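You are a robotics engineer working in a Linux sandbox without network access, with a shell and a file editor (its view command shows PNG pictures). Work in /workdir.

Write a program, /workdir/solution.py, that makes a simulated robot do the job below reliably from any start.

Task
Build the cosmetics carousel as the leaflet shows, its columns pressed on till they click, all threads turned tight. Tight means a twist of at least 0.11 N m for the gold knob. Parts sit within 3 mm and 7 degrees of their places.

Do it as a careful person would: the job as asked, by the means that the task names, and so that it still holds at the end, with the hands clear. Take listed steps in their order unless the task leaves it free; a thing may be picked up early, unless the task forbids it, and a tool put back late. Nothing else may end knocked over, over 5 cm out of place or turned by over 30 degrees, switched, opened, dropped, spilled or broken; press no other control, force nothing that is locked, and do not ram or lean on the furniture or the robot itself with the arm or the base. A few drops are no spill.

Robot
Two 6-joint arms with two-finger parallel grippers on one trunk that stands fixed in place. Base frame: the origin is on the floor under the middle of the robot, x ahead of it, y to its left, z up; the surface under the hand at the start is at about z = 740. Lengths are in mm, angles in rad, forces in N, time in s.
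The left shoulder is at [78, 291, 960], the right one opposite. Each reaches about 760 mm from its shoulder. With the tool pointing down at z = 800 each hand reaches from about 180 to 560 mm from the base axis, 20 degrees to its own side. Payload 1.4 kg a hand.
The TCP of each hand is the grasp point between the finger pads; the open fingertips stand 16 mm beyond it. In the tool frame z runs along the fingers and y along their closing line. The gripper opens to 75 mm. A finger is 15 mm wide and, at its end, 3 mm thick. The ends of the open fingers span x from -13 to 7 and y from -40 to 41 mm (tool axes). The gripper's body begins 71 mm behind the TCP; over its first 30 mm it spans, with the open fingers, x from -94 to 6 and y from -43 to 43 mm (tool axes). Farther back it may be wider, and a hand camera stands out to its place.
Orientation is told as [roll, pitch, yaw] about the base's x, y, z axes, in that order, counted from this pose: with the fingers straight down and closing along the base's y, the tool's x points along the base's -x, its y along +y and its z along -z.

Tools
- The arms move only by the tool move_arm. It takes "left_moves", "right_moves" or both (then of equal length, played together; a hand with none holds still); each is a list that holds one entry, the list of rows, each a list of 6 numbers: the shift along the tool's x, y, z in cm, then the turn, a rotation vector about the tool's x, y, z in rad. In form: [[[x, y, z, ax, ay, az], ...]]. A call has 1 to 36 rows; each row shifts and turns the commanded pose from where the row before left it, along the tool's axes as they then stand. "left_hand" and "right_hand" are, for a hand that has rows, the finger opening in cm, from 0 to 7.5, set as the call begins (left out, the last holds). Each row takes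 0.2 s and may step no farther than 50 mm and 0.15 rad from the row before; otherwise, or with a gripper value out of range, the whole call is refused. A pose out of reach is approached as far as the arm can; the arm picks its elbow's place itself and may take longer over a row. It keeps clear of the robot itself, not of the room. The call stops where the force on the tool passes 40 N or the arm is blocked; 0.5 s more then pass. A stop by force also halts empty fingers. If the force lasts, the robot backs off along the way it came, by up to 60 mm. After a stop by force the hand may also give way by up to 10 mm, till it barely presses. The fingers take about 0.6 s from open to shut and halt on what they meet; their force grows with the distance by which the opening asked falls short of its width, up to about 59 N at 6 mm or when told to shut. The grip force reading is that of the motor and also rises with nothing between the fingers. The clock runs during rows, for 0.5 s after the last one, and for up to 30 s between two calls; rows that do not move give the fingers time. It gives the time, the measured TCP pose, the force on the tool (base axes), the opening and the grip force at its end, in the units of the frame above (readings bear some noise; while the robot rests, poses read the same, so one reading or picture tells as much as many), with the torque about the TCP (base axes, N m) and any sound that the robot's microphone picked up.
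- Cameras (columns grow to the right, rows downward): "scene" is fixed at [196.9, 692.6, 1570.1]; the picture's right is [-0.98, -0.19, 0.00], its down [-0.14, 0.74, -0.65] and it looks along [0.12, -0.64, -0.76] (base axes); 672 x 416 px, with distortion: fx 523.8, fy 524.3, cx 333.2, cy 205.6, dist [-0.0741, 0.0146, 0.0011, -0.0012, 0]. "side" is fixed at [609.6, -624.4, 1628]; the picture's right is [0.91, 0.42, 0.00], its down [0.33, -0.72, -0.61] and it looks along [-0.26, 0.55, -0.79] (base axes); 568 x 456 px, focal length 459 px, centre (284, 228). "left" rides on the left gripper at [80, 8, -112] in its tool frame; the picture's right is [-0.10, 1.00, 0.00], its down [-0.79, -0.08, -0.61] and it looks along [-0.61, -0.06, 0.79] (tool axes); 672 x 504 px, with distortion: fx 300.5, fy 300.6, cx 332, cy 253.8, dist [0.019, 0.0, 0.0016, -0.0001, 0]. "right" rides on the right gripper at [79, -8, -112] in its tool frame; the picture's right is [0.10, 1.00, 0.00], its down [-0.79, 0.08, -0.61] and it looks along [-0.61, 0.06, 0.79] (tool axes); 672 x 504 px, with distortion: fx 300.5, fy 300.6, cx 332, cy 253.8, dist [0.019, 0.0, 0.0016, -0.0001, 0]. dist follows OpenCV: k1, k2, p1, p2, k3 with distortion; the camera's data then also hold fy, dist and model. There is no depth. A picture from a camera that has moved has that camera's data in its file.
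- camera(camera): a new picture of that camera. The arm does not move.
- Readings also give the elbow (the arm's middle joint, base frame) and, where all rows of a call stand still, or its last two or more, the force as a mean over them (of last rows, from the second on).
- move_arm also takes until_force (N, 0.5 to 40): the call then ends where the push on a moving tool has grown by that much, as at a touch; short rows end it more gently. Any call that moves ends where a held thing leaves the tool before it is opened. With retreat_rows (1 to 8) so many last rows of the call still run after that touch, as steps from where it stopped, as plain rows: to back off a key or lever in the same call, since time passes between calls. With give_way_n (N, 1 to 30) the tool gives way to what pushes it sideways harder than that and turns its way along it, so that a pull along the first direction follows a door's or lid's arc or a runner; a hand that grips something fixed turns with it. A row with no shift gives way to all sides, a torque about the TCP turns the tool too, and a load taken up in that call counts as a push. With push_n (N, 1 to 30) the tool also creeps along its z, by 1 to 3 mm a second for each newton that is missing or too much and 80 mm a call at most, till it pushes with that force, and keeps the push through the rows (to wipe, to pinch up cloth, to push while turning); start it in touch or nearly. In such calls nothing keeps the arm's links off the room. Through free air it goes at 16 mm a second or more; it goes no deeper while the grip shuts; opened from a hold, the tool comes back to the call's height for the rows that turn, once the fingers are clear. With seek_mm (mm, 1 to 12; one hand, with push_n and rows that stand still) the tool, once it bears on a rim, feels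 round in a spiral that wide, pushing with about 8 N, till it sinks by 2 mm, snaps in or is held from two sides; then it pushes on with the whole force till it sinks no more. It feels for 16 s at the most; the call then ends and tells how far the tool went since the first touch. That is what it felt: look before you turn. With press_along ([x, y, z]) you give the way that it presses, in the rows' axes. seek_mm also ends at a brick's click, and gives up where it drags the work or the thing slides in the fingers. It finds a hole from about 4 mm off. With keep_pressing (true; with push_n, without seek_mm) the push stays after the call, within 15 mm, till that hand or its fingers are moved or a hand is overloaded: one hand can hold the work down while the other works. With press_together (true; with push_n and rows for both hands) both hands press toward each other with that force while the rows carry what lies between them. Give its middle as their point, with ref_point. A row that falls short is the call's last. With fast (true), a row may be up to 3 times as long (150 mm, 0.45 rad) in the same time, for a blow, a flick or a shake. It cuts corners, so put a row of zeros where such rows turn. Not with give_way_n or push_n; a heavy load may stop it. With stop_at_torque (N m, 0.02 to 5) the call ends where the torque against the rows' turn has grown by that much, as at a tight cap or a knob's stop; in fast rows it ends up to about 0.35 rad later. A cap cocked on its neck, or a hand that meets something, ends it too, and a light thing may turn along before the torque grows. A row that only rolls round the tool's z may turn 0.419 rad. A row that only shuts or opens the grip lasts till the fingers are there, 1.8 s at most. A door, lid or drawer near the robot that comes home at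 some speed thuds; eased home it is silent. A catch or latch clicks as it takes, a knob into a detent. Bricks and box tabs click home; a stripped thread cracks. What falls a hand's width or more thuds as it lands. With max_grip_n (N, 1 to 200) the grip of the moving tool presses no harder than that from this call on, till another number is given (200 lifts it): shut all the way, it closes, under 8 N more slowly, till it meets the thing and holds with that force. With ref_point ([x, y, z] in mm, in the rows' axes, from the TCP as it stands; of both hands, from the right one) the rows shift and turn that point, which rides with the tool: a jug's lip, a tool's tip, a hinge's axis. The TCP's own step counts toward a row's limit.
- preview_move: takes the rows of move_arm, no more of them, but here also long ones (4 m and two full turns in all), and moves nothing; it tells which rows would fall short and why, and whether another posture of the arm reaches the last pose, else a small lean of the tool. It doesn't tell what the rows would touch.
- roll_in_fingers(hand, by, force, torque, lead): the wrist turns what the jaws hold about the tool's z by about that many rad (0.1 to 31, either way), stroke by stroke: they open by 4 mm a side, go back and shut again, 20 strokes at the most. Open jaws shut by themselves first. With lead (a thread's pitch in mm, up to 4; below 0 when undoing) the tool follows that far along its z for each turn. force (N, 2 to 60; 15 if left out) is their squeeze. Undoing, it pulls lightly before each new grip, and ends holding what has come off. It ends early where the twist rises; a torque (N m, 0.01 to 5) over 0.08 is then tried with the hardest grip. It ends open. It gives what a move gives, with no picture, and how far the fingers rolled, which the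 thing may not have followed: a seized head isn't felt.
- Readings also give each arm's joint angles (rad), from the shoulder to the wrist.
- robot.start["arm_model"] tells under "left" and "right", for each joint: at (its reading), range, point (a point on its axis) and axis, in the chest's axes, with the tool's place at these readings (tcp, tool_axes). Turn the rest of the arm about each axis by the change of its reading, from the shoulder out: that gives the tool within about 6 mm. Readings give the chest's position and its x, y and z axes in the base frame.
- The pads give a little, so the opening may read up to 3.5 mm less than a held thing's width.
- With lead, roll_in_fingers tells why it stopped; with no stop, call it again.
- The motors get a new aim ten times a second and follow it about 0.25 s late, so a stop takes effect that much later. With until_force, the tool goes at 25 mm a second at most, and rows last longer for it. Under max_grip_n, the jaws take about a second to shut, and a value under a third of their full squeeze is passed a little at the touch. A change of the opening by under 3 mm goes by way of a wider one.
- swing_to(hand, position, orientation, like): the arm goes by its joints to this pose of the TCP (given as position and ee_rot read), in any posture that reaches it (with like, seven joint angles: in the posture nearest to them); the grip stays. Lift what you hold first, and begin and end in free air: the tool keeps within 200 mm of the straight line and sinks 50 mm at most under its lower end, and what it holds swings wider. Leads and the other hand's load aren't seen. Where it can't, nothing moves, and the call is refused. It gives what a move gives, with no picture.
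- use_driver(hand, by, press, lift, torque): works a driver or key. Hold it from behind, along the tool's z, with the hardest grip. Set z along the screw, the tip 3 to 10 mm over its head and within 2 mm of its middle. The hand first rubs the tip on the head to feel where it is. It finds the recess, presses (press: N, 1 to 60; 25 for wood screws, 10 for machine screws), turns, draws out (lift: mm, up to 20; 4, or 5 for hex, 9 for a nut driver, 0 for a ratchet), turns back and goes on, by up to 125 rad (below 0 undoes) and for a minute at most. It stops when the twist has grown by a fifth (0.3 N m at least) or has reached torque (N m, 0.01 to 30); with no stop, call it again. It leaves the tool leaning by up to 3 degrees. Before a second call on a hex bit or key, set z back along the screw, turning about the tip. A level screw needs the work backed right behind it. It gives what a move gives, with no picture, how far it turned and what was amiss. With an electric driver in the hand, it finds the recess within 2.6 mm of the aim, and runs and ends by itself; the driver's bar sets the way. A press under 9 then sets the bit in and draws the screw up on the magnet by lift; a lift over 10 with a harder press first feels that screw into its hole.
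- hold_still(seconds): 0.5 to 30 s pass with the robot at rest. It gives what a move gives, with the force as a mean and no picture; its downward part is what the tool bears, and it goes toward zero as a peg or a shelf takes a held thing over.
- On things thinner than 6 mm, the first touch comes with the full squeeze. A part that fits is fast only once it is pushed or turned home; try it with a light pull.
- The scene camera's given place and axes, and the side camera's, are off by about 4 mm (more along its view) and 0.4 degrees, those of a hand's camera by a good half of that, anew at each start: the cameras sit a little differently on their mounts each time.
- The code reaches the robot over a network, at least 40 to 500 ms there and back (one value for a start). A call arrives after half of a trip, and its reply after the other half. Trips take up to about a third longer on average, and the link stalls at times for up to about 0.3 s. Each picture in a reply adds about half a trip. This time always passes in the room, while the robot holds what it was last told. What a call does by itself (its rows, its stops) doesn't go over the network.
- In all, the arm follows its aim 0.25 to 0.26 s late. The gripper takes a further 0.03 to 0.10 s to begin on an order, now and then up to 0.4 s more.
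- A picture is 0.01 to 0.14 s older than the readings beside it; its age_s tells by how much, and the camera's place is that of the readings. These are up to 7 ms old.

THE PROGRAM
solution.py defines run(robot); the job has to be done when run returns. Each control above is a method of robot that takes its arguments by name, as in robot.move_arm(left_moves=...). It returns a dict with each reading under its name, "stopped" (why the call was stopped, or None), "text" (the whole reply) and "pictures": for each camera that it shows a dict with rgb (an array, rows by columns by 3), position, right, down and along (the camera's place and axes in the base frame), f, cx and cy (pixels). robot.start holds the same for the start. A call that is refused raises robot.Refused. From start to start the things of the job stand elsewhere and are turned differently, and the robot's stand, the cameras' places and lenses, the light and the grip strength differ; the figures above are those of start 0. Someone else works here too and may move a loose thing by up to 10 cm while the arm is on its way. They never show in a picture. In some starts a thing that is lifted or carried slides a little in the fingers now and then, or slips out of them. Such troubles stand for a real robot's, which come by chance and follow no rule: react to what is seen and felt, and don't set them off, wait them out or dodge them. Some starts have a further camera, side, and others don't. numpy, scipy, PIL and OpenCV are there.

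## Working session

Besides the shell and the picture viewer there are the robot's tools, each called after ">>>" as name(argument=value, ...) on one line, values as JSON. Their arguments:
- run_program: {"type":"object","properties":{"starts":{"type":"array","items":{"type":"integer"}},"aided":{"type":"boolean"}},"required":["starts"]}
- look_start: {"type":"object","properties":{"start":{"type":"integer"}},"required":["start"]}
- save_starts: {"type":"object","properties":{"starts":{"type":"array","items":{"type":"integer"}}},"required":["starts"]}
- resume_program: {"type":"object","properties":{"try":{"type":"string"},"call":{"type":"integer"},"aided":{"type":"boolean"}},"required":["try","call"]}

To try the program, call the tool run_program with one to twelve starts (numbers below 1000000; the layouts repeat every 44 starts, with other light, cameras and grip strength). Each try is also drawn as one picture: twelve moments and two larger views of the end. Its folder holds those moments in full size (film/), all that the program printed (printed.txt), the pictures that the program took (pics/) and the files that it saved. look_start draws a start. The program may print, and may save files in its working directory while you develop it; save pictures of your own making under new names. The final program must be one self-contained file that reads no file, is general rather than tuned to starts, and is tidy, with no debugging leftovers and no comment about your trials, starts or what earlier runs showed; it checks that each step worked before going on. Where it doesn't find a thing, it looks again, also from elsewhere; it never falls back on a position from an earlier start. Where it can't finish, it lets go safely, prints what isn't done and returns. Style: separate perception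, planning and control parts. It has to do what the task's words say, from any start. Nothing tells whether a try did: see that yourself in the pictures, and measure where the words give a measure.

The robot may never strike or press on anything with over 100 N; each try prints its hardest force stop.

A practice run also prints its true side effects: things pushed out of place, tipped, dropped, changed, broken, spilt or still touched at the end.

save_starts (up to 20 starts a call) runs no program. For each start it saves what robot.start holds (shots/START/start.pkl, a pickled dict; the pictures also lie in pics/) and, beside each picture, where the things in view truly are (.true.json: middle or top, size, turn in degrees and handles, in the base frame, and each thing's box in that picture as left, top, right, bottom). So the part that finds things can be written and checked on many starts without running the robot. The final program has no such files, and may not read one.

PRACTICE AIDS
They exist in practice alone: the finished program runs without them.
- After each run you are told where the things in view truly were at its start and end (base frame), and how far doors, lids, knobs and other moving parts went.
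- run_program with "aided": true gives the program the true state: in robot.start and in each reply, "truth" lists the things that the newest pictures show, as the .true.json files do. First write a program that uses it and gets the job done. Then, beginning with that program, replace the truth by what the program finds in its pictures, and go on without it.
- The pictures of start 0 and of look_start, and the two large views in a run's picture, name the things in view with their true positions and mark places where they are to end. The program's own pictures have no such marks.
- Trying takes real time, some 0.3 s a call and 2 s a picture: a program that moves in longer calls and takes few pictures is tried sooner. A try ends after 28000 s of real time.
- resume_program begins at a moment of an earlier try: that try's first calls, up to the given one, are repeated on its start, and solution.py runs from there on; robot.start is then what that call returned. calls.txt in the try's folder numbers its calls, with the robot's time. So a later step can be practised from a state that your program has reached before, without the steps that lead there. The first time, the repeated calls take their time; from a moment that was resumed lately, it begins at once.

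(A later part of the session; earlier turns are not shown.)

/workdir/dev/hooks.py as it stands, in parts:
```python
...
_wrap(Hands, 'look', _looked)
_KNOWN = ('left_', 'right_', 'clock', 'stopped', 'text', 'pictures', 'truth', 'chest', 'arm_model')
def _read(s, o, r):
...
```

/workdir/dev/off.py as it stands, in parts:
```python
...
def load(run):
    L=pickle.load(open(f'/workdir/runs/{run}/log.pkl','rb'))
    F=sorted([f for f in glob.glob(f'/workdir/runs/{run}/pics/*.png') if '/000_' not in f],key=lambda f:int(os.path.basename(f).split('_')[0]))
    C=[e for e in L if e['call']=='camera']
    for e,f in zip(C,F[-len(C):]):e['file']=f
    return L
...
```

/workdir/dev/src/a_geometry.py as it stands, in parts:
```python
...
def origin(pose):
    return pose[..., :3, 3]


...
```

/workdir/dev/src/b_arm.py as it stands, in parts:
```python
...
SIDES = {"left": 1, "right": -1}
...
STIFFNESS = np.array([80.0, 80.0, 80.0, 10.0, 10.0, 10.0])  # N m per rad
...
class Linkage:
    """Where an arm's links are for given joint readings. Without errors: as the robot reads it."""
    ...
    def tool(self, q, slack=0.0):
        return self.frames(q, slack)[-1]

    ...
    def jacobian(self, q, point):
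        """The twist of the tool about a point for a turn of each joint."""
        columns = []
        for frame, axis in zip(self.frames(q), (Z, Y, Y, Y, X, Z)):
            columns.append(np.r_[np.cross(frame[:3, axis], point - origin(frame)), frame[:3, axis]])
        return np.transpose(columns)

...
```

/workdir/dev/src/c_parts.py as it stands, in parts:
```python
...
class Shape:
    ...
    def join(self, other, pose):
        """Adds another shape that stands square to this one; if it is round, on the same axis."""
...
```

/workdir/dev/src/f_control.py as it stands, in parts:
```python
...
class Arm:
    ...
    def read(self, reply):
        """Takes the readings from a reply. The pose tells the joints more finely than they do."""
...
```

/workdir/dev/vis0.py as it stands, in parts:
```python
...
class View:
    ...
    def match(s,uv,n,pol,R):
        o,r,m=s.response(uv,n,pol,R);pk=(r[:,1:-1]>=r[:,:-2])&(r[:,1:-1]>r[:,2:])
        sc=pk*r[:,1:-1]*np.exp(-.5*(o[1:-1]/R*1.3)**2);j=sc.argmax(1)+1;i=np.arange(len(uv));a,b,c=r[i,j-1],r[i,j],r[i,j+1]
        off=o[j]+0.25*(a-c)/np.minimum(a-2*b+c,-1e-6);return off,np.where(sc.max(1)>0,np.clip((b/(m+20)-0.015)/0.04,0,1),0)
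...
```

>>> run_program(starts=[0,14,33,43], aided=true)

```text
start 0: the program ran to its end; ended at 938 s after 502 calls; force stops 0; side effects: none; picture: runs/013_start0/film.png
truly, at the start (base frame, mm): carousel foot middle [373.0, -19.0, 766.0], turned -88.0 degrees; glide ring middle [326.0, -228.0, 752.0], turned 176.0 degrees; large round tray middle [435.0, 228.0, 764.0], turned -88.0 degrees; medium round tray middle [498.0, -298.0, 764.0], turned 8.0 degrees; small round tray middle [214.0, 256.0, 764.0], turned -154.0 degrees; brush plate middle [319.0, -360.0, 763.0], turned -78.0 degrees; tall divider middle [238.0, 143.0, 781.0], turned 2.0 degrees; tall divider middle [239.0, 109.0, 781.0], turned 2.0 degrees; tall divider middle [240.0, 75.0, 781.0], turned 2.0 degrees; tall divider middle [241.0, 41.0, 781.0], turned 2.0 degrees; low divider middle [244.0, -67.0, 769.0], turned 2.0 degrees; low divider middle [245.0, -101.0, 769.0], turned 2.0 degrees; low divider middle [246.0, -135.0, 769.0], turned 2.0 degrees; low divider middle [247.0, -169.0, 769.0], turned 2.0 degrees; long bamboo column middle [508.0, -127.0, 787.0], turned -1.0 degrees; short bamboo column middle [339.0, -132.0, 772.0], turned -34.0 degrees
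truly, at the end (base frame, mm): carousel foot middle [373.0, -19.0, 766.0], turned -88.0 degrees; glide ring middle [373.0, -19.0, 768.0], turned -163.0 degrees; large round tray middle [373.0, -19.0, 788.0], turned 177.0 degrees; medium round tray middle [372.0, -20.0, 875.0], turned 88.0 degrees; small round tray middle [214.0, 256.0, 764.0], turned -154.0 degrees; brush plate middle [319.0, -360.0, 763.0], turned -78.0 degrees; tall divider middle [422.0, -31.0, 805.0], turned -1.0 degrees; tall divider middle [323.0, -17.0, 805.0], turned -3.0 degrees; tall divider middle [375.0, 32.0, 805.0], turned -93.0 degrees; tall divider middle [370.0, -69.0, 805.0], turned 87.0 degrees; low divider middle [371.0, -59.0, 879.0], turned 88.0 degrees; low divider middle [334.0, -18.0, 879.0], turned -2.0 degrees; low divider middle [374.0, 21.0, 879.0], turned 88.0 degrees; low divider middle [425.0, 9.0, 778.0], turned -36.0 degrees; long bamboo column middle [373.0, -19.0, 832.0], turned 88.0 degrees; short bamboo column middle [398.0, 5.0, 887.0], turned 86.0 degrees
Traceback (most recent call last):
  File "solution.py", line 1869, in run
    try: _run(SPY)
         ~~~~^^^^^
  File "solution.py", line 1811, in run
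    job.mount(joint)
    ~~~~~~~~~^^^^^^^
  File "solution.py", line 1800, in mount
    self.hands.take(thing, transfer)
    ~~~~~~~~~~~~~~~^^^^^^^^^^^^^^^^^
  File "solution.py", line 1595, in take
    raise Trouble(f"the fingers did not close on the {thing.kind.name}")
<run_path>.Trouble: the fingers did not close on the small tray
real 1791 cpu 42 sim 938

start 14: the program ran to its end; ended at 928 s after 435 calls; force stops 0; side effects: org low is still touched; picture: runs/013_start14/film.png
truly, at the start (base frame, mm): carousel foot middle [365.0, -130.0, 766.0], turned -90.0 degrees; glide ring middle [537.0, -320.0, 752.0], turned -135.0 degrees; large round tray middle [443.0, 157.0, 764.0], turned -175.0 degrees; medium round tray middle [486.0, -466.0, 764.0], turned -178.0 degrees; small round tray middle [270.0, 226.0, 764.0], turned 180.0 degrees; brush plate middle [216.0, -399.0, 763.0], turned 36.0 degrees; tall divider middle [235.0, 36.0, 781.0], turned 0.0 degrees; tall divider middle [235.0, 2.0, 781.0], turned 0.0 degrees; tall divider middle [235.0, -32.0, 781.0], turned 0.0 degrees; tall divider middle [235.0, -66.0, 781.0], turned 0.0 degrees; low divider middle [235.0, -174.0, 769.0], turned 0.0 degrees; low divider middle [235.0, -208.0, 769.0], turned 0.0 degrees; low divider middle [235.0, -242.0, 769.0], turned 0.0 degrees; low divider middle [235.0, -276.0, 769.0], turned 0.0 degrees; long bamboo column middle [411.0, 23.0, 787.0], turned -83.0 degrees; short bamboo column middle [564.0, -131.0, 764.0], turned -11.0 degrees
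truly, at the end (base frame, mm): carousel foot middle [366.0, -129.0, 766.0], turned -90.0 degrees; glide ring middle [366.0, -129.0, 768.0], turned -77.0 degrees; large round tray middle [366.0, -129.0, 788.0], turned 85.0 degrees; medium round tray middle [358.0, -268.0, 789.0], turned 97.0 degrees; small round tray middle [270.0, 226.0, 764.0], turned 180.0 degrees; brush plate middle [216.0, -399.0, 763.0], turned 36.0 degrees; tall divider middle [391.0, -179.0, 790.0], turned 90.0 degrees; tall divider middle [370.0, -80.0, 805.0], turned 85.0 degrees; tall divider middle [416.0, -133.0, 805.0], turned -5.0 degrees; tall divider middle [316.0, -125.0, 805.0], turned -5.0 degrees; low divider middle [353.0, -234.0, 807.0], turned -83.0 degrees; low divider middle [425.0, -292.0, 750.0], turned -37.0 degrees; low divider middle [379.0, -65.0, 950.0], turned 105.0 degrees; low divider middle [237.0, -263.0, 769.0], turned 4.0 degrees; long bamboo column middle [366.0, -129.0, 832.0], turned -95.0 degrees; short bamboo column middle [564.0, -131.0, 764.0], turned -11.0 degrees
Traceback (most recent call last):
  File "solution.py", line 1869, in run
    try: _run(SPY)
         ~~~~^^^^^
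  File "solution.py", line 1811, in run
    job.mount(joint)
    ~~~~~~~~~^^^^^^^
  File "solution.py", line 1801, in mount
    seat = self.hands.fit(thing, joint, seats)
  File "solution.py", line 1709, in fit
    entered = self.insert(thing, joint, seat, offset)
  File "solution.py", line 1682, in insert
    lower = self.line_up(thing, joint, seat, offset)
  File "solution.py", line 1661, in line_up
    raise Trouble(f"the {joint.base.kind.name} is not where it was")
<run_path>.Trouble: the medium tray is not where it was
real 1812 cpu 42 sim 927

start 33: the program ran to its end; ended at 1193 s after 551 calls; force stops 0; side effects: none; picture: runs/013_start33/film.png
truly, at the start (base frame, mm): carousel foot middle [415.0, -80.0, 766.0], turned -90.0 degrees; glide ring middle [380.0, -235.0, 752.0], turned -90.0 degrees; large round tray middle [482.0, 212.0, 764.0], turned 17.0 degrees; medium round tray middle [446.0, -403.0, 764.0], turned -174.0 degrees; small round tray middle [288.0, 202.0, 764.0], turned -180.0 degrees; brush plate middle [259.0, -344.0, 763.0], turned -142.0 degrees; tall divider middle [285.0, 86.0, 781.0], turned 0.0 degrees; tall divider middle [285.0, 52.0, 781.0], turned 0.0 degrees; tall divider middle [285.0, 18.0, 781.0], turned 0.0 degrees; tall divider middle [285.0, -16.0, 781.0], turned 0.0 degrees; low divider middle [285.0, -124.0, 769.0], turned 0.0 degrees; low divider middle [285.0, -158.0, 769.0], turned 0.0 degrees; low divider middle [285.0, -192.0, 769.0], turned 0.0 degrees; low divider middle [285.0, -226.0, 769.0], turned 0.0 degrees; long bamboo column middle [590.0, -92.0, 787.0], turned 139.0 degrees; short bamboo column middle [573.0, -238.0, 772.0], turned 49.0 degrees
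truly, at the end (base frame, mm): carousel foot middle [415.0, -80.0, 766.0], turned -90.0 degrees; glide ring middle [415.0, -80.0, 768.0], turned -71.0 degrees; large round tray middle [415.0, -80.0, 788.0], turned -82.0 degrees; medium round tray middle [415.0, -81.0, 875.0], turned -172.0 degrees; small round tray middle [288.0, 202.0, 764.0], turned -180.0 degrees; brush plate middle [259.0, -344.0, 763.0], turned -142.0 degrees; tall divider middle [422.0, -129.0, 805.0], turned 98.0 degrees; tall divider middle [465.0, -73.0, 805.0], turned 8.0 degrees; tall divider middle [408.0, -30.0, 805.0], turned -82.0 degrees; tall divider middle [366.0, -87.0, 805.0], turned 8.0 degrees; low divider middle [376.0, -86.0, 879.0], turned 8.0 degrees; low divider middle [457.0, -75.0, 876.0], turned -16.0 degrees; low divider middle [410.0, -41.0, 879.0], turned 98.0 degrees; low divider middle [421.0, -120.0, 879.0], turned 98.0 degrees; long bamboo column middle [415.0, -80.0, 832.0], turned 98.0 degrees; short bamboo column middle [573.0, -238.0, 772.0], turned 49.0 degrees
Traceback (most recent call last):
  File "solution.py", line 1869, in run
    try: _run(SPY)
         ~~~~^^^^^
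  File "solution.py", line 1811, in run
    job.mount(joint)
    ~~~~~~~~~^^^^^^^
  File "solution.py", line 1800, in mount
    self.hands.take(thing, transfer)
    ~~~~~~~~~~~~~~~^^^^^^^^^^^^^^^^^
  File "solution.py", line 1595, in take
    raise Trouble(f"the fingers did not close on the {thing.kind.name}")
<run_path>.Trouble: the fingers did not close on the small tray
real 2258 cpu 45 sim 1192

start 43: the program ran to its end; ended at 222 s after 89 calls; force stops 0; side effects: org big is still touched; picture: runs/013_start43/film.png
truly, at the start (base frame, mm): carousel foot middle [414.0, -178.0, 766.0], turned -90.0 degrees; glide ring middle [392.0, -377.0, 752.0], turned 174.0 degrees; large round tray middle [502.0, 127.0, 764.0], turned -81.0 degrees; medium round tray middle [531.0, -434.0, 764.0], turned -157.0 degrees; small round tray middle [312.0, 126.0, 764.0], turned 22.0 degrees; brush plate middle [272.0, -496.0, 763.0], turned -168.0 degrees; tall divider middle [285.0, -12.0, 781.0], turned 0.0 degrees; tall divider middle [285.0, -46.0, 781.0], turned 0.0 degrees; tall divider middle [285.0, -80.0, 781.0], turned 0.0 degrees; tall divider middle [285.0, -114.0, 781.0], turned 0.0 degrees; low divider middle [284.0, -222.0, 769.0], turned 0.0 degrees; low divider middle [284.0, -256.0, 769.0], turned 0.0 degrees; low divider middle [284.0, -290.0, 769.0], turned 0.0 degrees; low divider middle [284.0, -324.0, 769.0], turned 0.0 degrees; long bamboo column middle [580.0, -151.0, 787.0], turned -153.0 degrees; short bamboo column middle [364.0, -72.0, 772.0], turned -124.0 degrees
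truly, at the end (base frame, mm): carousel foot middle [414.0, -178.0, 766.0], turned -90.0 degrees; glide ring middle [414.0, -178.0, 768.0], turned -149.0 degrees; large round tray middle [414.0, -179.0, 788.0], turned -175.0 degrees; medium round tray middle [531.0, -434.0, 764.0], turned -157.0 degrees; small round tray middle [312.0, 126.0, 764.0], turned 22.0 degrees; brush plate middle [272.0, -496.0, 763.0], turned -168.0 degrees; tall divider middle [285.0, -12.0, 781.0], turned 0.0 degrees; tall divider middle [285.0, -45.0, 781.0], turned 0.0 degrees; tall divider middle [285.0, -79.0, 781.0], turned 0.0 degrees; tall divider middle [285.0, -113.0, 781.0], turned 0.0 degrees; low divider middle [284.0, -221.0, 769.0], turned 0.0 degrees; low divider middle [284.0, -255.0, 769.0], turned 0.0 degrees; low divider middle [284.0, -289.0, 769.0], turned 0.0 degrees; low divider middle [284.0, -323.0, 769.0], turned 0.0 degrees; long bamboo column middle [580.0, -151.0, 787.0], turned -153.0 degrees; short bamboo column middle [364.0, -72.0, 772.0], turned -124.0 degrees
Traceback (most recent call last):
  File "solution.py", line 1869, in run
    try: _run(SPY)
         ~~~~^^^^^
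  File "solution.py", line 1811, in run
    job.mount(joint)
    ~~~~~~~~~^^^^^^^
  File "solution.py", line 1802, in mount
    self.hands.push_home(thing, joint, seat)
    ~~~~~~~~~~~~~~~~~~~~^^^^^^^^^^^^^^^^^^^^
  File "solution.py", line 1831, in new
    out = old(self, *a, **k); after(self, out, *a, **k); return out
  File "solution.py", line 1730, in push_home
    arm.press(self.planner.straight(side, arm.q, -left * axis)[-1], -force * axis)
    ~~~~~~~~~^^^^^^^^^^^^^^^^^^^^^^^^^^^^^^^^^^^^^^^^^^^^^^^^^^^^^^^^^^^^^^^^^^^^^
  File "solution.py", line 1831, in new
    out = old(self, *a, **k); after(self, out, *a, **k); return out
  File "solution.py", line 1488, in press
    self.play([*np.linspace(self.aim, aim, 5)[1:], aim])
    ~~~~~~~~~^^^^^^^^^^^^^^^^^^^^^^^^^^^^^^^^^^^^^^^^^^^
  File "solution.py", line 1831, in new
    out = old(self, *a, **k); after(self, out, *a, **k); return out
  File "solution.py", line 1435, in play
    raise Trouble(f"the {self.side} arm stopped: {reply['stopped'] or 'out of reach'}")
<run_path>.Trouble: the left arm stopped: stopped in row 5 (left hand): the arm was blocked; the commanded pose is now the measured one
real 407 cpu 34 sim 222
```

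```bash
cd /workdir; cut -c1-150 runs/013_start0/trace.txt | awk '{$2="";print}' | head -150 | tr '\n' ';' | sed 's/;\([0-9]* *TRANSFER\)/\n\1/g; s/  */ /g'
```

```text
1 REPLY {"left joints allow a turn about the tool's z of": [2.094, -2.094]} None;3 REPLY {"right joints allow a turn about the tool's z of": [2.094, -2.094]} None;5 REPLY {"left joints allow a turn about the tool's z of": [2.618, -1.571]} None;7 REPLY {"left joints allow a turn about the tool's z of": [1.92, -2.443]} None;9 REPLY {"left joints allow a turn about the tool's z of": [2.443, -1.745]} None;11 REPLY {"right joints allow a turn about the tool's z of": [1.571, -2.618]} None;13 REPLY {"right joints allow a turn about the tool's z of": [2.443, -1.92]} None;15 REPLY {"right joints allow a turn about the tool's z of": [1.745, -2.443]} None;17 REPLY {"left joints allow a turn about the tool's z of": [2.443, -1.745]} None;19 REPLY {"left joints allow a turn about the tool's z of": [2.443, -1.571]} None;21 REPLY {"left joints allow a turn about the tool's z of": [1.571, -2.793]} None;23 REPLY {"left joints allow a turn about the tool's z of": [2.094, -2.094]} None;24 REPLY {"right joints allow a turn about the tool's z of": [1.745, -2.443]} None;26 REPLY {"right joints allow a turn about the tool's z of": [1.571, -2.618]} None;28 REPLY {"right joints allow a turn about the tool's z of": [2.793, -1.571]} None;30 REPLY {"right joints allow a turn about the tool's z of": [2.094, -2.094]} None;30 CHECKPOINT survey lost:
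30 TRANSFER gr15 [ 328.05 -227.11 747.93] ('right', 58, 'tilt', 0, False);31 REPLY {"right joints allow a turn about the tool's z of": [2.094, -2.094]} None;32 look r f0:92/39;33 REPLY {"right joints allow a turn about the tool's z of": [2.094, -2.094]} None;33 turns [-0.7 -4.9 -3.9 -0.6];34 REPLY {"right joints allow a turn about the tool's z of": [2.094, -2.094]} None;35 REPLY {"right joints allow a turn about the tool's z of": [2.094, -2.094]} None;35 grip (0,) 56.9;36 REPLY {"right joints allow a turn about the tool's z of": [2.094, -2.094]} None;37 look r f0:88/32 gr15*:90/77;38 REPLY {"right joints allow a turn about the tool's z of": [1.92, -2.094]} None;39 look r f0:90/68 gr15*:83/79;39 turns [ 16.1 -0.8 14.7 -10.9];40 REPLY {"right joints allow a turn about the tool's z of": [1.92, -2.094]} None;41 look r f0:90/68 gr15*:83/77;41 turns [15.7 -0.9 0.3 -9. ];42 REPLY {"right joints allow a turn about the tool's z of": [1.92, -2.094]} None;42 short 21.9 [-0.5 -0.9 -0.3];43 REPLY {"right joints allow a turn about the tool's z of": [1.92, -2.094]} None;43 short 3.7 [1.7 2. 3.1];43 short 3.7 [1.7 2. 3.1];44 REPLY {"right joints allow a turn about the tool's z of": [1.92, -2.094]} None;44 press 3 [-0.3 -1.5 2.9];45 REPLY {"right joints allow a turn about the tool's z of": [1.92, -2.094]} None;46 REPLY {"right joints allow a turn about the tool's z of": [1.92, -2.094]} None;46 grip (75.0,) 74.8;47 REPLY {"right joints allow a turn about the tool's z of": [1.92, -2.094]} None;48 look r f0:85/91;48 SEATED gr15 True [-0.23 0.38 3.22 0.79 -1.19 -0.04];48 CHECKPOINT gr15
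48 TRANSFER lt1 [438.6 230.09 748.13] ('left', 14, 'tilt', 0, False);49 REPLY {"right joints allow a turn about the tool's z of": [2.094, -2.094]} None;50 REPLY {"left joints allow a turn about the tool's z of": [2.443, -1.745]} None;51 look l f0!:94/15;52 REPLY {"left joints allow a turn about the tool's z of": [2.443, -1.745]} None;52 turns [ 2.4 -2.3 -1.8 -5.5];53 REPLY {"left joints allow a turn about the tool's z of": [2.443, -1.745]} None;54 REPLY {"left joints allow a turn about the tool's z of": [2.443, -1.745]} None;55 REPLY {"left joints allow a turn about the tool's z of": [2.443, -1.745]} None;55 grip (0,) 13.0;56 REPLY {"left joints allow a turn about the tool's z of": [2.443, -1.745]} None;57 look l f0!:83/6 lt1*:89/68;58 REPLY {"left joints allow a turn about the tool's z of": [1.745, -2.443]} None;59 REPLY {"left joints allow a turn about the tool's z of": [1.745, -2.443]} None;60 look l f0:83/58 lt1*:91/68;61 REPLY {"left joints allow a turn about the tool's z of": [1.396, -2.793]} None;62 look l f0!:0/0 lt1*:89/68;62 turns [15.1 -4.5 7.8 -5.5];63 REPLY {"left joints allow a turn about the tool's z of": [1.222, -2.793]} None;64 REPLY {"left joints allow a turn about the tool's z of": [1.222, -2.793]} None;65 REPLY {"left joints allow a turn about the tool's z of": [1.222, -2.793]} None;66 REPLY {"left joints allow a turn about the tool's z of": [1.396, -2.793]} None;66 short 14.7 [-0.1 0.5 -1.2];67 REPLY {"left joints allow a turn about the tool's z of": [1.396, -2.793]} None;67 short 4.6 [-0.8 -0.6 1.4];67 short 4.6 [-0.8 -0.6 1.4];68 REPLY {"left joints allow a turn about the tool's z of": [1.396, -2.793]} None;68 press 6 [ 0.4 -2.7 7.4];68 short 3.8 [ 0.4 -2.7 7.4];69 REPLY {"left joints allow a turn about the tool's z of": [1.222, -2.793]} None;69 press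 14 [ 0. -0.5 13.2];69 short 2.1 [ 0. -0.5 13.2];70 REPLY {"left joints allow a turn about the tool's z of": [1.396, -2.793]} None;70 press 22 [ 2.3 -2.6 21.9];71 REPLY {"left joints allow a turn about the tool's z of": [1.396, -2.793]} None;72 REPLY {"left joints allow a turn about the tool's z of": [1.396, -2.793]} None;72 grip (28.0,) 28.4;73 REPLY {"left joints allow a turn about the tool's z of": [1.222, -2.793]} None;74 look l lt1:92/85;74 SEATED lt1 True [ 0.07 0. 4.3 -0.21 -0. -0.12];74 CHECKPOINT lt1
74 TRANSFER td5 [243.59 44.5 752.15] ('right', 4, 'tilt', 2, False);75 REPLY {"left joints allow a turn about the tool's z of": [2.094, -2.094]} None;76 REPLY {"right joints allow a turn about the tool's z of": [1.047, -3.142]} None;77 look r lt1:89/50;78 REPLY {"right joints allow a turn about the tool's z of": [1.047, -3.142]} None;78 turns [ 2.2 -11.5 -6.5 -1.2];79 REPLY {"right joints allow a turn about the tool's z of": [1.047, -3.142]} None;80 REPLY {"right joints allow a turn about the tool's z of": [1.047, -3.142]} None;80 grip (0,) 3.0;81 REPLY {"right joints allow a turn about the tool's z of": [1.047, -3.142]} None;82 look r lt1:84/48 td5*:91/51;83 REPLY {"right joints allow a turn about the tool's z of": [2.967, -1.222]} None;84 REPLY {"right joints allow a turn about the tool's z of": [2.793, -1.222]} None;85 look r lt1:89/61 td5*:88/50;85 turns [ 15.5 -0.4 -14.9 0.3];86 REPLY {"right joints allow a turn about the tool's z of": [2.967, -1.222]} None;87 REPLY {"right joints allow a turn about the tool's z of": [2.967, -1.222]} None;88 REPLY {"right joints allow a turn about the tool's z of": [2.967, -1.222]} None;89 REPLY {"right joints allow a turn about the tool's z of": [2.967, -1.222]} None;90 look r lt1:85/62 td5*:95/50;90 turns [15.8 3.6 -1. 0.7];91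 REPLY {"right joints allow a turn about the tool's z of": [2.967, -1.222]} None;92 REPLY {"right joints allow a turn about the tool's z of": [2.967, -1.222]} None;93 REPLY {"right joints allow a turn about the tool's z of": [2.967, -1.222]} None;94 look r lt1:85/62 td5*:93/50;94 turns [15.7 0.4 -0.2 0.4];95 REPLY {"right joints allow a turn about the tool's z of": [2.967, -1.222]} None;95 short 9.7 [-0.5 0.9 0.1];96 REPLY {"right joints allow a turn about the tool's z of": [2.967, -1.222]} None;96 short 0.9 [-0.1 -0.5 1.4];96 short 0.9 [-0.1 -0.5 1.4];97 REPLY {"right joints allow a turn about the tool's z of": [2.967, -1.222]} None;97 press 6 [-1.4 -0.8 3.6];97 short 0.2 [-1.4 -0.8 3.6];98 REPLY {"right joints allow a turn about the tool's z of": [2.967, -1.222]} None;98 press 14 [-0.2 -1.1 11.4];99 REPLY {"right joints allow a turn about the tool's z of": [2.967, -1.222]} None;100 REPLY {"right joints allow a turn about the tool's z of": [2.967, -1.222]} None;100 grip (18.0,) 18.2;101 REPLY {"right joints allow a turn about the tool's z of": [2.967, -1.222]} None;102 look r lt1:89/73;102 SEATED td5 True [-0.32 0.39 -0.38 0.26 -0.4 0.08];102 CHECKPOINT td5
102 TRANSFER td6 [242.61 77.69 751.97] ('left', 4, 'tilt', 1, False);103 REPLY {"right joints allow a turn about the tool's z of": [2.094, -2.094]} None;104 REPLY {"left joints allow a turn about the tool's z of": [3.142, -1.047]} None;105 look l lt1:94/42;106 REPLY {"left joints allow a turn about the tool's z of": [3.142, -1.047]} None;106 turns [ 4.2 -1.7 3.5 3.2];107 REPLY {"left joints allow a turn about the tool's z of": [3.142, -1.047]} None;108 REPLY {"left joints allow a turn about the tool's z of": [3.142, -1.047]} None;109 REPLY {"left joints allow a turn about the tool's z of": [3.142, -1.047]} None;109 grip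 (0,) 3.0;110 REPLY {"left joints allow a turn about the tool's z of": [3.142, -1.047]} None;111 look l lt1:88/44 td6*:89/50;112 REPLY {"left joints allow a turn about the tool's z of": [1.222, -2.967]} None;113 REPLY {"left joints allow a turn about the tool's z of": [1.222, -2.967]} None;114 look l lt1:86/61 td6*:95/48;114 turns [16. 0.1 2.9 1.4];115 REPLY {"left joints allow a turn about the tool's z of": [1.222, -2.967]} None;116 REPLY {"left joints allow a turn about the tool's z of": [1.222, -2.967]} None;117 REPLY {"left joints allow a turn about the tool's z of": [1.222, -2.967]} None;
```

View /workdir/runs/013_start0/film.png

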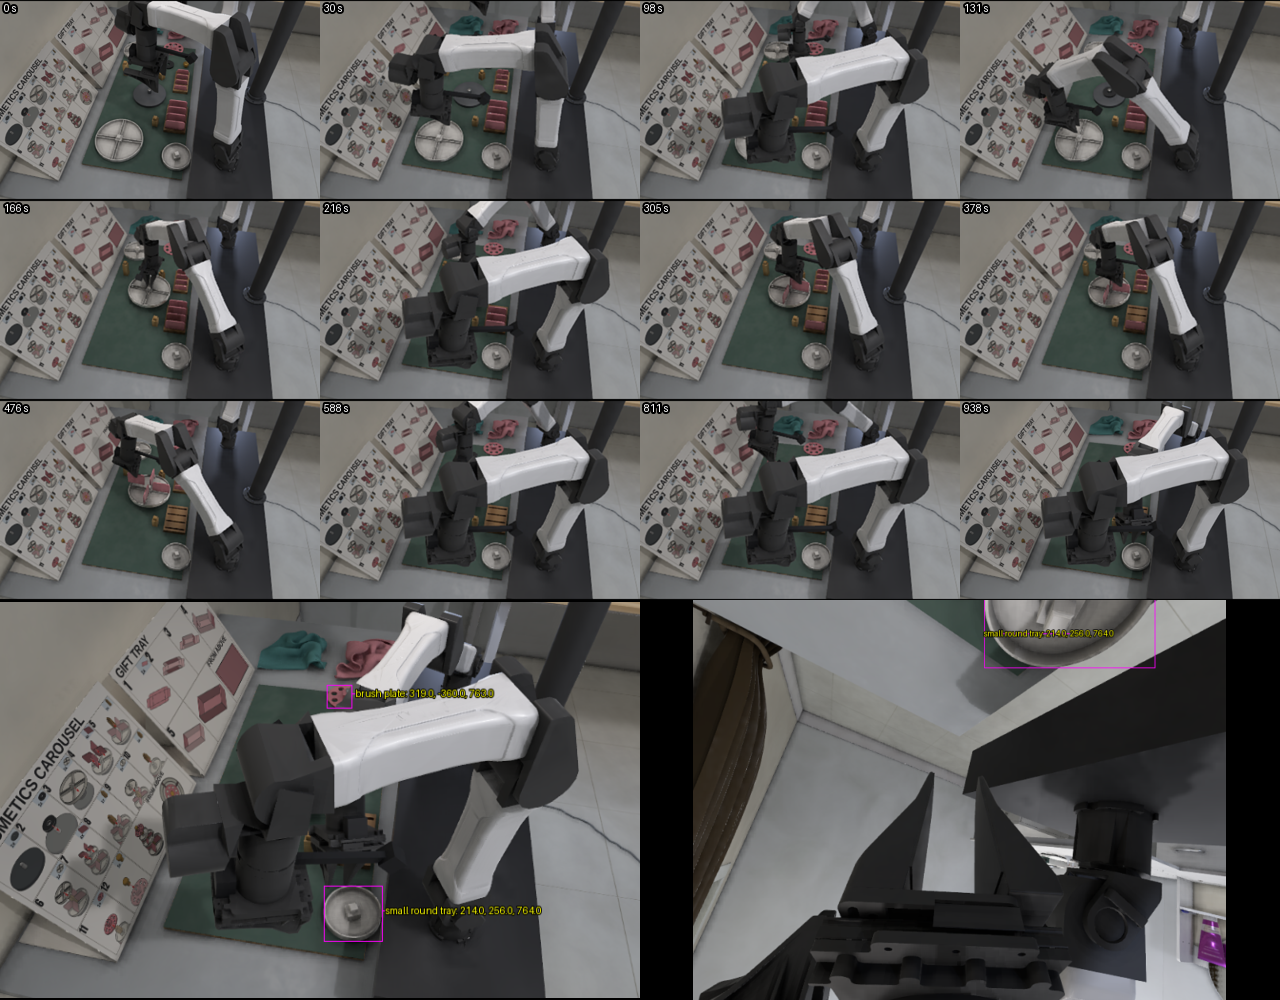

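```bash
cd /workdir/dev; sed -i "s/_KNOWN = ('left_', 'right_',/_KNOWN = ('left_', 'right_', 'left joints allow', 'right joints allow',/" hooks.py; cat > tr.py <<'EOF'
import sys,re
run=sys.argv[1];a=int(sys.argv[2]) if len(sys.argv)>2 else 0;b=int(sys.argv[3]) if len(sys.argv)>3 else 99999;keep=sys.argv[4] if len(sys.argv)>4 else '.'
o='';last=''
for l in open(f'/workdir/runs/{run}/trace.txt'):
    try:n,t,r=l.strip().split(None,2);int(n)
    except Exception:continue
    if not a<=int(n)<=b:continue
    r=re.sub(r'"\w+ joints allow[^\]]*\],? ?','',r)
    if r.startswith(('REPLY {} None','CHECKPOINT')) and 'lost' not in r:continue
    if r.startswith('short'):r='s'+r.split()[1]
    if r.startswith('turns'):r='t('+' '.join('%.0f'%float(x) for x in re.findall(r'-?[\d.]+',r))+')'
    if r.startswith('press'):r='p'+r.split()[1]
    r=re.sub(r'-?\d+\.\d\d+',lambda m:'%.1f'%float(m[0]) if abs(float(m[0]))<30 else '%.0f'%float(m[0]),r);r=re.sub(r'\s+',' ',r).replace("'",'').replace('look ','').replace('grip ','g').replace('[ ','[')
    if r==last or not(r[:3].isupper() and r[:3].isalpha() or re.match(keep,r)):continue
    last=r;o+=(f'\n{n} {t} ' if r.startswith(('TRANS','TROUBLE','SCREW')) else ' ')+r.replace('TRANSFER ','')
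print(o)
EOF
python3 tr.py 013_start0 102 9999 's|p|g'; python3 tr.py 013_start14 0 330 's'; python3 tr.py 013_start33 0 999 's'
```

```text
 SEATED td5 True [-0.3 0.4 -0.4 0.3 -0.4 0.1]
102 230s td6 [243 78 752] (left, 4, tilt, 1, False) g(0,) 3.0 s8.2 s0.3 p6 s-0.7 p14 g(18.0,) 18.2 SEATED td6 True [0.1 0.2 -0.2 0.3 0.2 -0.2]
124 279s td7 [242 112 752] (left, 4, tilt, 0, False) g(0,) 3.3 s17.5 s16.8 s18.3 s17.5 s12.7 s2.4 p6 s1.6 p14 g(18.3,) 18.4 SEATED td7 True [-0.1 0.7 0.5 0.3 -0.1 -0.4]
193 384s td8 [240.9 146 751] (left, 4, tilt, 8, False) g(0,) 3.3 s12.8 s10.6 s21.7 s0.4 p6 s-1.1 p14 g(18.3,) 18.1 SEATED td8 True [-0.4 -1.6 -0.7 2.1 -1.5 1.7]
262 492s lc16 [510.5 -126 748] (right, 22, tilt, 7, False) g(0,) 21.3 s14.3 REPLY {heard: snap} None s-0.4 p8 s-1.7 p14 s-2.2 p20 s-3.2 p28 g(36.1,) 35.8 SEATED lc16 True [0.1 0.2 0.8 0.7 0.3 0.2]
290 547s mt2 [499 -298 747.9 ] (right, 14, tilt, 7, False) g(0,) 12.8 s9.6 s1.2 p8 s0.3 p14 s-0.9 p20 s-1.5 p28 g(27.8,) 28.0 SEATED mt2 True [-0.1 -0.1 0.7 -0.1 -0.2 0.1]
312 592s ld13 [246 -65 752] (right, 4, tilt, 15, False) g(0,) 2.9 s16.2 s14.5 s7.7 s1.2 p6 s0.4 p10 g(17.9,) 18.1 SEATED ld13 True [-0.2 0.4 -0.1 0.8 -0.4 -0.7]
351 662s ld12 [247 -99.1 752] (right, 4, tilt, 8, False) g(0,) 2.9 s7.7 s0.5 p6 s-0.0 p10 g(17.9,) 18.1 SEATED ld12 True [-0.0 -0. 0.1 0.6 -0.1 0.1]
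374 706s ld11 [248 -134 752] (right, 4, tilt, 7, False) g(0,) 3.0 s10.1 s3.9 p6 s-0.8 p10 g(18.0,) 17.5 SEATED ld11 True [0.3 -0.1 0.5 -1.0 0.1 0.5]
406 763s ld10 [249 -168 752] (right, 4, tilt, 7, False) g(0,) 2.6 s65.8 s-5.8 p6 s-12.9 p10 g(17.6,) 18.0 SEATED ld10 True [-0.6 0.1 -1.7 -3.3 -1.1 0.7]
451 844s sc18 [341 -131 748] (right, 22, tilt, 8, False) g(0,) 20.9 s50.4 s-2.5 p8 s-15.1 p14 s-17.5 p20 s-19.1 p28 g(35.9,) 35.9 SEATED sc18 False [0.0 -0.0 0.0 0. 0. -0. ]
488 915s st14 [217 259 748] (right, 14, tilt, 30, False) g(0,) 0.0 g(27,) 27.2
 CHECKPOINT survey lost:
30 76s gr15 [546 -321 748] (right, 58, tilt, 7, False) s21.6 s4.4 SEATED gr15 True [-0.4 0.5 4.3 -0.4 -0.6 -0.1]
49 148s lt1 [453 159.1 748] (left, 14, tilt, 15, False) s14.9 s5.2 s4.0 s2.5 SEATED lt1 True [0.1 -0.3 4.7 -0.4 -0.1 0.0]
76 213s td5 [243 -67 757] (right, 4, tilt, 2, False) s18.8 s18.2 s8.8 s3.5 s3.2 SEATED td5 True [-0.1 -0.2 0.4 -0.0 -0.1 0.3]
140 332s td6 [243.7 -29.6 752] (right, 4, tilt, 0, False) s7.2 s0.1 s-0.5 SEATED td6 True [-0.1 0.4 0.6 0.3 -0.1 0.1 ]
183 408s td7 [243.9 4.8 752] (right, 4, tilt, 0, False) s8.7 s0.2 s-1.2 SEATED td7 True [-0.2 0.0 -0.7 -0.1 -0.2 -0.0]
222 480s td8 [244 39 751.8 ] (right, 4, tilt, 0, False) s10.3 s0.3 s-0.0 SEATED td8 True [0.1 -0.1 -0.5 -0.3 0.2 0.3]
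251 545s lc16 [420 24.0 748] (right, 22, tilt, 7, False) s12.7 s2.0 REPLY {heard: snap} None s0.2 s-0.4 s-0.8 SEATED lc16 True [0.5 -0.1 0.8 0.5 -0.2 -0.4]
277 602s mt2 [494. -467 748] (right, 14, tilt, 8, False) s12.2 s1.5 s1.0 s0.2 s-0.2 SEATED mt2 True [-0.1 0.1 1.1 -0.2 0.3 0. ]
305 668s ld10 [243 -173 752] (right, 4, tilt, 15, False)
 CHECKPOINT survey lost: gk19
30 76s gr15 [370 -236 748.1 ] (right, 58, tilt, 0, False) s19.2 s4.9 SEATED gr15 True [-0.7 -0.2 4.4 -0.5 -0.8 -0.4]
46 140s lt1 [472 213 748] (left, 14, tilt, 15, False) s15.8 s15.2 s13.6 s3.8 s2.3 s-0.4 SEATED lt1 True [-1.5 -1.0 3.2 0.1 0.1 -0.2]
76 215s td5 [275 -18.5 752] (right, 4, tilt, 1, False) s17.9 s17.1 s9.6 s3.1 s2.4 SEATED td5 True [-0.1 0.7 -0.3 1.0 -0.1 0.0]
123 311s td6 [275 16.8 752] (left, 4, tilt, 7, False) s15.0 s13.5 s15.9 s13.7 s9.9 s-0.1 s-1.2 SEATED td6 True [-0.4 -0.1 -0.4 0.2 -0.9 -0.1]
217 488s td7 [275 51 752] (right, 4, tilt, 7, False) s9.0 s2.8 s1.8 SEATED td7 True [0.1 0.5 -0.2 0.5 0.1 0.1]
240 544s td8 [275 85 751.3 ] (right, 4, tilt, 0, False) s10.0 s0.0 s-0.8 SEATED td8 True [0.1 -0.1 -0.5 -0.4 0.4 0.4]
266 602s lc16 [580 -94 748] (right, 22, tilt, 22, False) s11.0 REPLY {heard: snap} None s0.5 s-0.5 s-1.6 s-3.1 SEATED lc16 True [0.0 0.0 0.2 0.0 1.1 -0. ]
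293 662s mt2 [437 -405 748] (right, 14, tilt, 8, False) s10.1 s1.1 s0.1 s-0.7 s-1.7 SEATED mt2 True [-0.0 -0.1 0.3 -0.1 -0.8 0.1]
331 742s ld10 [275 -126 752] (right, 4, tilt, 15, False) s8.1 s1.0 s-0.1 SEATED ld10 True [-0.0 -0.1 -0.3 0.0 0.1 0.0]
359 800s ld11 [275.7 -161 752] (right, 4, tilt, 7, False) s33.4 s2.1 s0.3 REPLY {heard: pop} None SEATED ld11 False [-0.2 -0. 0. 0. -0. 0. ]
400 881s ld12 [276 -195 752] (right, 4, tilt, 7, False) s9.9 s-0.0 REPLY {heard: snap} None s-1.6 SEATED ld12 True [-0.1 1.1 0.2 -2. -0.1 0.9]
421 934s ld13 [276 -230 752] (right, 4, tilt, 2, False) s7.2 s-0.1 s-0.9 SEATED ld13 True [0.6 0.1 -1.2 0.6 0.5 0.2]
463 1018s sc18 [555 -178 748] (right, 22, tilt, 15, False) s13.9 s10.2 s15.0 s12.7 s13.3 s11.3 s15.6 REPLY {heard: snap} None s0.4 s-1.0 s-2.0 s-3.3 SEATED sc18 True [-0.3 0.1 0.9 0.6 1.1 0. ]
537 1164s st14 [278 201 748] (right, 14, tilt, 23, False)
```

```bash
cd /workdir/dev; python3 tr.py 013_start0 124 262; python3 tr.py 013_start0 406 502
```

```text
 l lt1:82/72 SEATED td6 True [0.1 0.2 -0.2 0.3 0.2 -0.2]
124 279s td7 [242 112 752] (left, 4, tilt, 0, False) l lt1:88/48 t(-4 3 -1 2) g(0,) 3.3 l lt1:89/47 td7*:85/50 l lt1:83/47 td7*:82/49 t(17 8 -1 3) l lt1:81/45 td7*:82/46 t(18 2 1 -1) s17.5 s16.8 l lt1:83/43 td7*:92/41 t(17 -3 3 -53) l lt1:81/43 td7*:93/45 t(16 -3 -6 5) l lt1:78/48 td7*:88/42 t(21 13 0 4) l lt1:81/45 td7*:93/45 t(21 0 1 -1) s18.3 s17.5 l lt1:87/41 td7*:89/45 t(9 -2 -2 8) l lt1:87/40 td7*:97/41 t(12 -2 -2 1) s12.7 s2.4 p6 s1.6 p14 g(18.3,) 18.4 l lt1:85/58 SEATED td7 True [-0.1 0.7 0.5 0.3 -0.1 -0.4]
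193 384s td8 [240.9 146 751] (left, 4, tilt, 8, False) l lt1:81/42 t(-3 -4 -0 2) g(0,) 3.3 l lt1:88/41 td8*:90/49 l lt1:75/55 td8*:92/49 t(9 -8 -5 2) l lt1:72/55 td8*:87/48 t(21 23 4 2) l lt1:87/47 td8*:94/49 t(60 53 1 5) l lt1:78/56 td8*:85/49 t(10 3 5 1) s12.8 s10.6 l lt1:74/58 td8*:81/40 t(-3 2 6 -0) l lt1:75/57 td8*:87/48 t(2 -2 5 -1) l lt1:86/45 td8*:93/49 t(50 60 2 4) l lt1:75/57 td8*:88/40 t(8 -13 -1 -0) s21.7 s0.4 p6 s-1.1 p14 g(18.3,) 18.1 l lt1:74/59 SEATED td8 True [-0.4 -1.6 -0.7 2.1 -1.5 1.7]
262 492s lc16 [510.5 -126 748] (right, 22, tilt, 7, False)
 r mt2:83/74 SEATED ld11 True [0.3 -0.1 0.5 -1.0 0.1 0.5]
406 763s ld10 [249 -168 752] (right, 4, tilt, 7, False) r mt2!:0/0 t(-1 0 6 2) g(0,) 2.6 r mt2!:0/0 ld10*:86/50 r mt2:83/63 ld10*:82/49 t(2 6 1 -5) r mt2:93/36 ld10*:88/48 t(100 155 -1 -0) r mt2:84/64 ld10*:78/50 t(5 8 12 1) r mt2:85/63 ld10*:94/47 t(44 53 -1 -0) r mt2:85/64 ld10*:76/38 t(2 5 9 0) s65.8 s-5.8 p6 s-12.9 p10 g(17.6,) 18.0 r mt2:88/53 SEATED ld10 True [-0.6 0.1 -1.7 -3.3 -1.1 0.7]
451 844s sc18 [341 -131 748] (right, 22, tilt, 8, False) r mt2!:83/17 t(1 -4 4 -1) g(0,) 20.9 r mt2!:94/16 sc18*:92/50 r mt2:82/69 sc18*:86/58 t(13 6 5 -0) r mt2:79/75 sc18*:87/54 t(59 64 0 -2) r mt2:83/69 sc18*:91/53 t(2 4 3 -2) s50.4 s-2.5 p8 s-15.1 p14 s-17.5 p20 s-19.1 p28 g(35.9,) 35.9 r sc18!:39/92 SEATED sc18 False [0.0 -0.0 0.0 0. 0. -0. ]
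488 915s st14 [217 259 748] (right, 14, tilt, 30, False) r sc18!:0/0 t(4 4 -2 -4) g(0,) 0.0 g(27,) 27.2 r sc18!:0/0
```

```bash
cd /workdir/dev; cat > lg.py <<'EOF'
import pickle,sys,numpy as np
np.set_printoptions(precision=2,suppress=True,linewidth=190)
L=pickle.load(open(f'/workdir/runs/{sys.argv[1]}/log.pkl','rb'))
f=lambda v:' '.join('%.0f'%x for x in v)
for e in L:
    if int(sys.argv[2])<=e['n']<=int(sys.argv[3]):
        if 'aims' in e:print(e['n'],e['side'][0],len(e['aims']),'%.1f'%e['out']['clock'],'q',f(e['q']*1e3),'|aim-q',f((e['aim']-e['q'])*1e3),'|p',f(e['out'][e['side']+'_position']),'|F',f(e['out'][e['side']+'_ft_force']))
        else:print(e['n'],e['call'],e['kw'] if e['call']!='camera' else '')
EOF
python3 lg.py 013_start0 412 445;  python3 lg.py 013_start0 138 143
```

```text
412 move_arm {'right_hand': 0.0, 'max_grip_n': 200}
413 r 12 779.9 q 535 108 2374 569 27 571 |aim-q -2 -8 4 -1 -2 -0 |p 249 -166 822 |F -1 -0 -1
414 camera 
415 move_arm {}
416 r 40 789.5 q 618 814 941 1290 39 720 |aim-q -1 -22 19 -10 -3 -5 |p 417 -18 912 |F -1 -2 -1
417 camera 
418 r 3 791.0 q 618 814 926 1303 38 717 |aim-q 1 -1 15 -7 1 -2 |p 417 -18 916 |F -2 -2 -0
419 r 3 792.2 q 620 815 912 1300 41 718 |aim-q -2 -1 14 -4 -2 -1 |p 420 -16 919 |F -1 -1 0
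420 r 3 793.4 q 619 815 893 1302 37 718 |aim-q 0 -1 19 -6 2 -1 |p 423 -13 924 |F -4 -3 -2
421 r 3 794.6 q 619 817 859 1304 38 711 |aim-q 1 -3 33 -8 1 4 |p 428 -10 931 |F -3 -2 -2
422 r 3 795.9 q 619 822 817 1305 43 719 |aim-q 0 -5 42 -9 -4 -3 |p 436 -6 940 |F -2 -1 -1
423 r 3 797.0 q 620 828 777 1304 39 718 |aim-q -2 -7 39 -9 0 -3 |p 441 0 948 |F 1 -0 1
424 r 3 798.3 q 620 841 724 1305 39 714 |aim-q 0 -13 52 -10 -0 1 |p 449 5 956 |F 0 0 1
425 camera 
426 r 8 800.7 q 619 927 520 1433 39 714 |aim-q 1 -57 101 -55 -0 -0 |p 452 6 967 |F 3 2 0
427 r 18 805.1 q 619 813 937 1290 27 713 |aim-q -1 -28 34 -15 6 1 |p 416 -16 914 |F 0 1 0
428 camera 
429 r 3 806.5 q 619 815 911 1304 38 713 |aim-q -1 -2 25 -6 1 0 |p 419 -16 919 |F -1 -1 0
430 r 3 807.8 q 619 814 884 1305 40 713 |aim-q 0 0 27 -6 -1 -0 |p 424 -13 926 |F -5 -2 -2
431 r 3 809.0 q 618 815 870 1298 39 713 |aim-q 1 -1 13 0 1 1 |p 428 -11 929 |F -4 -3 -2
432 camera 
433 r 7 811.2 q 618 842 756 1378 38 714 |aim-q 0 -16 44 -22 1 -1 |p 430 -9 946 |F -5 -4 -2
434 r 14 814.6 q 617 813 945 1289 30 713 |aim-q -1 -28 28 -17 3 -1 |p 416 -18 912 |F -3 -2 -2
435 camera 
436 r 3 816.1 q 617 814 916 1305 40 713 |aim-q -0 -2 29 -11 -1 -0 |p 419 -18 918 |F -3 -3 -0
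437 r 3 817.3 q 620 816 884 1306 40 714 |aim-q -3 -2 32 -12 -1 -1 |p 424 -13 925 |F -5 -3 -2
438 r 3 818.5 q 620 819 833 1308 38 714 |aim-q -0 -3 50 -14 0 -0 |p 432 -7 937 |F -2 -0 0
439 r 3 819.7 q 620 826 797 1306 38 714 |aim-q 0 -8 36 -12 -0 1 |p 438 -3 943 |F -2 -2 -0
440 r 3 820.9 q 619 828 761 1303 39 715 |aim-q 1 -3 35 -10 -1 -1 |p 444 1 952 |F -2 -1 -1
441 r 3 822.1 q 618 831 722 1306 38 714 |aim-q 1 -4 39 -12 1 1 |p 450 5 961 |F -5 -4 -2
442 r 3 823.3 q 620 837 683 1305 39 714 |aim-q -2 -7 39 -12 -1 -0 |p 455 10 970 |F -3 -3 -1
443 r 6 825.2 q 620 883 617 1334 38 716 |aim-q -0 -39 66 -29 0 -1 |p 458 12 965 |F 2 2 1
444 move_arm {}
445 r 50 836.4 q 622 834 989 1014 39 716 |aim-q -1 -19 17 -3 -1 1 |p 460 14 894 |F -3 -2 -1
138 l 3 306.7 q -783 738 1330 1075 27 -817 |aim-q -1 -1 -1 3 -0 -1 |p 326 -16 852 |F -3 2 -1
139 l 3 307.9 q -783 739 1328 1084 27 -817 |aim-q 0 -2 2 -6 1 -0 |p 324 -15 852 |F -2 2 -1
140 l 3 309.1 q -783 739 1328 1073 27 -816 |aim-q -0 -1 -1 4 1 -0 |p 326 -16 852 |F -1 0 1
141 l 3 310.3 q -784 739 1328 1079 27 -817 |aim-q 0 -1 -1 -1 -0 0 |p 325 -16 852 |F -1 2 -0
142 camera 
143 l 3 311.9 q -784 738 1328 1082 26 -817 |aim-q 1 -1 -1 -1 2 1 |p 324 -15 852 |F 0 0 -1
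```

```bash
cd /workdir/dev; cat > t8.py <<'EOF'
exec(open('/workdir/dev/off.py').read())
for run in sys.argv[1:]:
  L=pickle.load(open(f'/workdir/runs/{run}/log.pkl','rb'))
  for side in SIDES:
    lk=Linkage(side);A=[];B=[];N=[];p0=np.array(L[0]['out'][side+'_position'])
    for e in L:
        if e.get('side')==side and 'aims' in e and abs(e['out'][side+'_ft_force'][2])<4:
            q=e['q'];w=np.r_[e['out'][side+'_ft_force'],np.array(e['out'][side+'_wrist_torque'])*1e3];d=-(w@lk.jacobian(q,origin(lk.tool(q))))/1e3/STIFFNESS
            B.append(d-(e['aim']-q));A.append(np.linalg.inv(lk.jacobian(q,p0)));N.append(e['n'])
    A,B=np.array(A),np.array(B);W=np.array([1,1,1,.3,.4,.7]);print(run,side,'start rot',L[0]['out'][side+'_ee_rot'],p0)
    for I in np.array_split(np.arange(len(A)),3):
        x=np.linalg.lstsq((A[I]*W[:,None]).reshape(-1,6),(B[I]*W).ravel(),rcond=None)[0];print('  ',N[I[0]],x*[1,1,1,1e3,1e3,1e3],'res',((B[I]-A[I]@x).std(0)*1e3).round())
EOF
python3 t8.py 013_start0 013_start33 013_start14
```

```text
013_start0 left start rot [-0.014, 0.005, -0.014] [ 296.2  148.5 1019.1]
   1 [ 0.11  0.38  0.27 -0.49  4.76  0.65] res [ 3.  6.  7. 36. 11.  6.]
   141 [  1.45  -1.88  -2.88 -24.76 -26.8    5.35] res [ 3.  6.  7. 36.  8.  6.]
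   207 [  1.87  -1.66  -2.06 -20.57 -25.09   1.41] res [ 4. 10. 15. 62. 10.  9.]
013_start0 right start rot [0.001, 0.017, -0.014] [ 283.7 -426.4  960.9]
   3 [ 1.58  0.55 -0.28  3.32 -4.2   1.45] res [ 3.  8.  8. 45. 10.  6.]
   315 [  5.07   3.19  -4.2   20.07 -25.29   0.58] res [ 3. 10.  9. 38. 10.  8.]
   410 [  5.96   2.52  -2.53  19.6  -19.21   4.93] res [ 4. 12. 13. 56. 11. 10.]
013_start33 left start rot [-0.018, -0.002, -0.013] [265.2  55.5 967.5]
   1 [ 0.33 -0.09  0.01  0.81 -3.18 -0.54] res [ 3. 11.  9. 56.  9.  5.]
   139 [  4.38  -4.62  -4.99 -38.5  -33.53  -5.5 ] res [ 3.  8. 10. 52.  8.  6.]
   178 [  3.    -1.58  -1.13 -18.26 -19.79  -8.37] res [ 4. 10.  8. 57. 11.  6.]
013_start33 right start rot [0.011, 0.002, 0.009] [ 341.5 -197.6  964. ]
   3 [-0.02 -0.38 -0.43 -3.27  1.76  0.2 ] res [ 3.  7.  6. 36.  9.  5.]
   290 [  3.41   1.73   1.26  10.81 -20.79  -2.81] res [ 3.  8.  8. 45. 10.  6.]
   426 [  3.01   1.11   2.31   8.75 -17.02  -0.35] res [ 3.  8. 11. 44.  9. 10.]
013_start14 left start rot [0.0, -0.014, -0.014] [272.2  32.8 966.2]
   1 [-1.28 -0.14 -0.26 -1.31  6.98 -1.12] res [ 2.  5.  6. 36.  7.  3.]
   51 [-0.31  0.87  0.26 -0.21  0.58 -2.04] res [ 2.  5.  5. 21.  5.  2.]
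   65 [-1.02 -0.29 -0.03  2.39  5.64 -0.13] res [ 2. 14. 10. 55.  6.  5.]
013_start14 right start rot [0.01, 0.002, 0.009] [ 327.7 -218.7  964.4]
   3 [  1.49   1.3   -0.03   7.53 -10.75  -2.02] res [ 3.  6.  5. 27. 11.  4.]
   172 [  1.74   1.56   0.19   7.2  -13.53  -0.51] res [ 3.  7.  5. 30. 11.  6.]
   308 [  2.24   4.27   3.9   17.61 -14.91   1.98] res [ 4.  7.  8. 33. 10.  6.]
```

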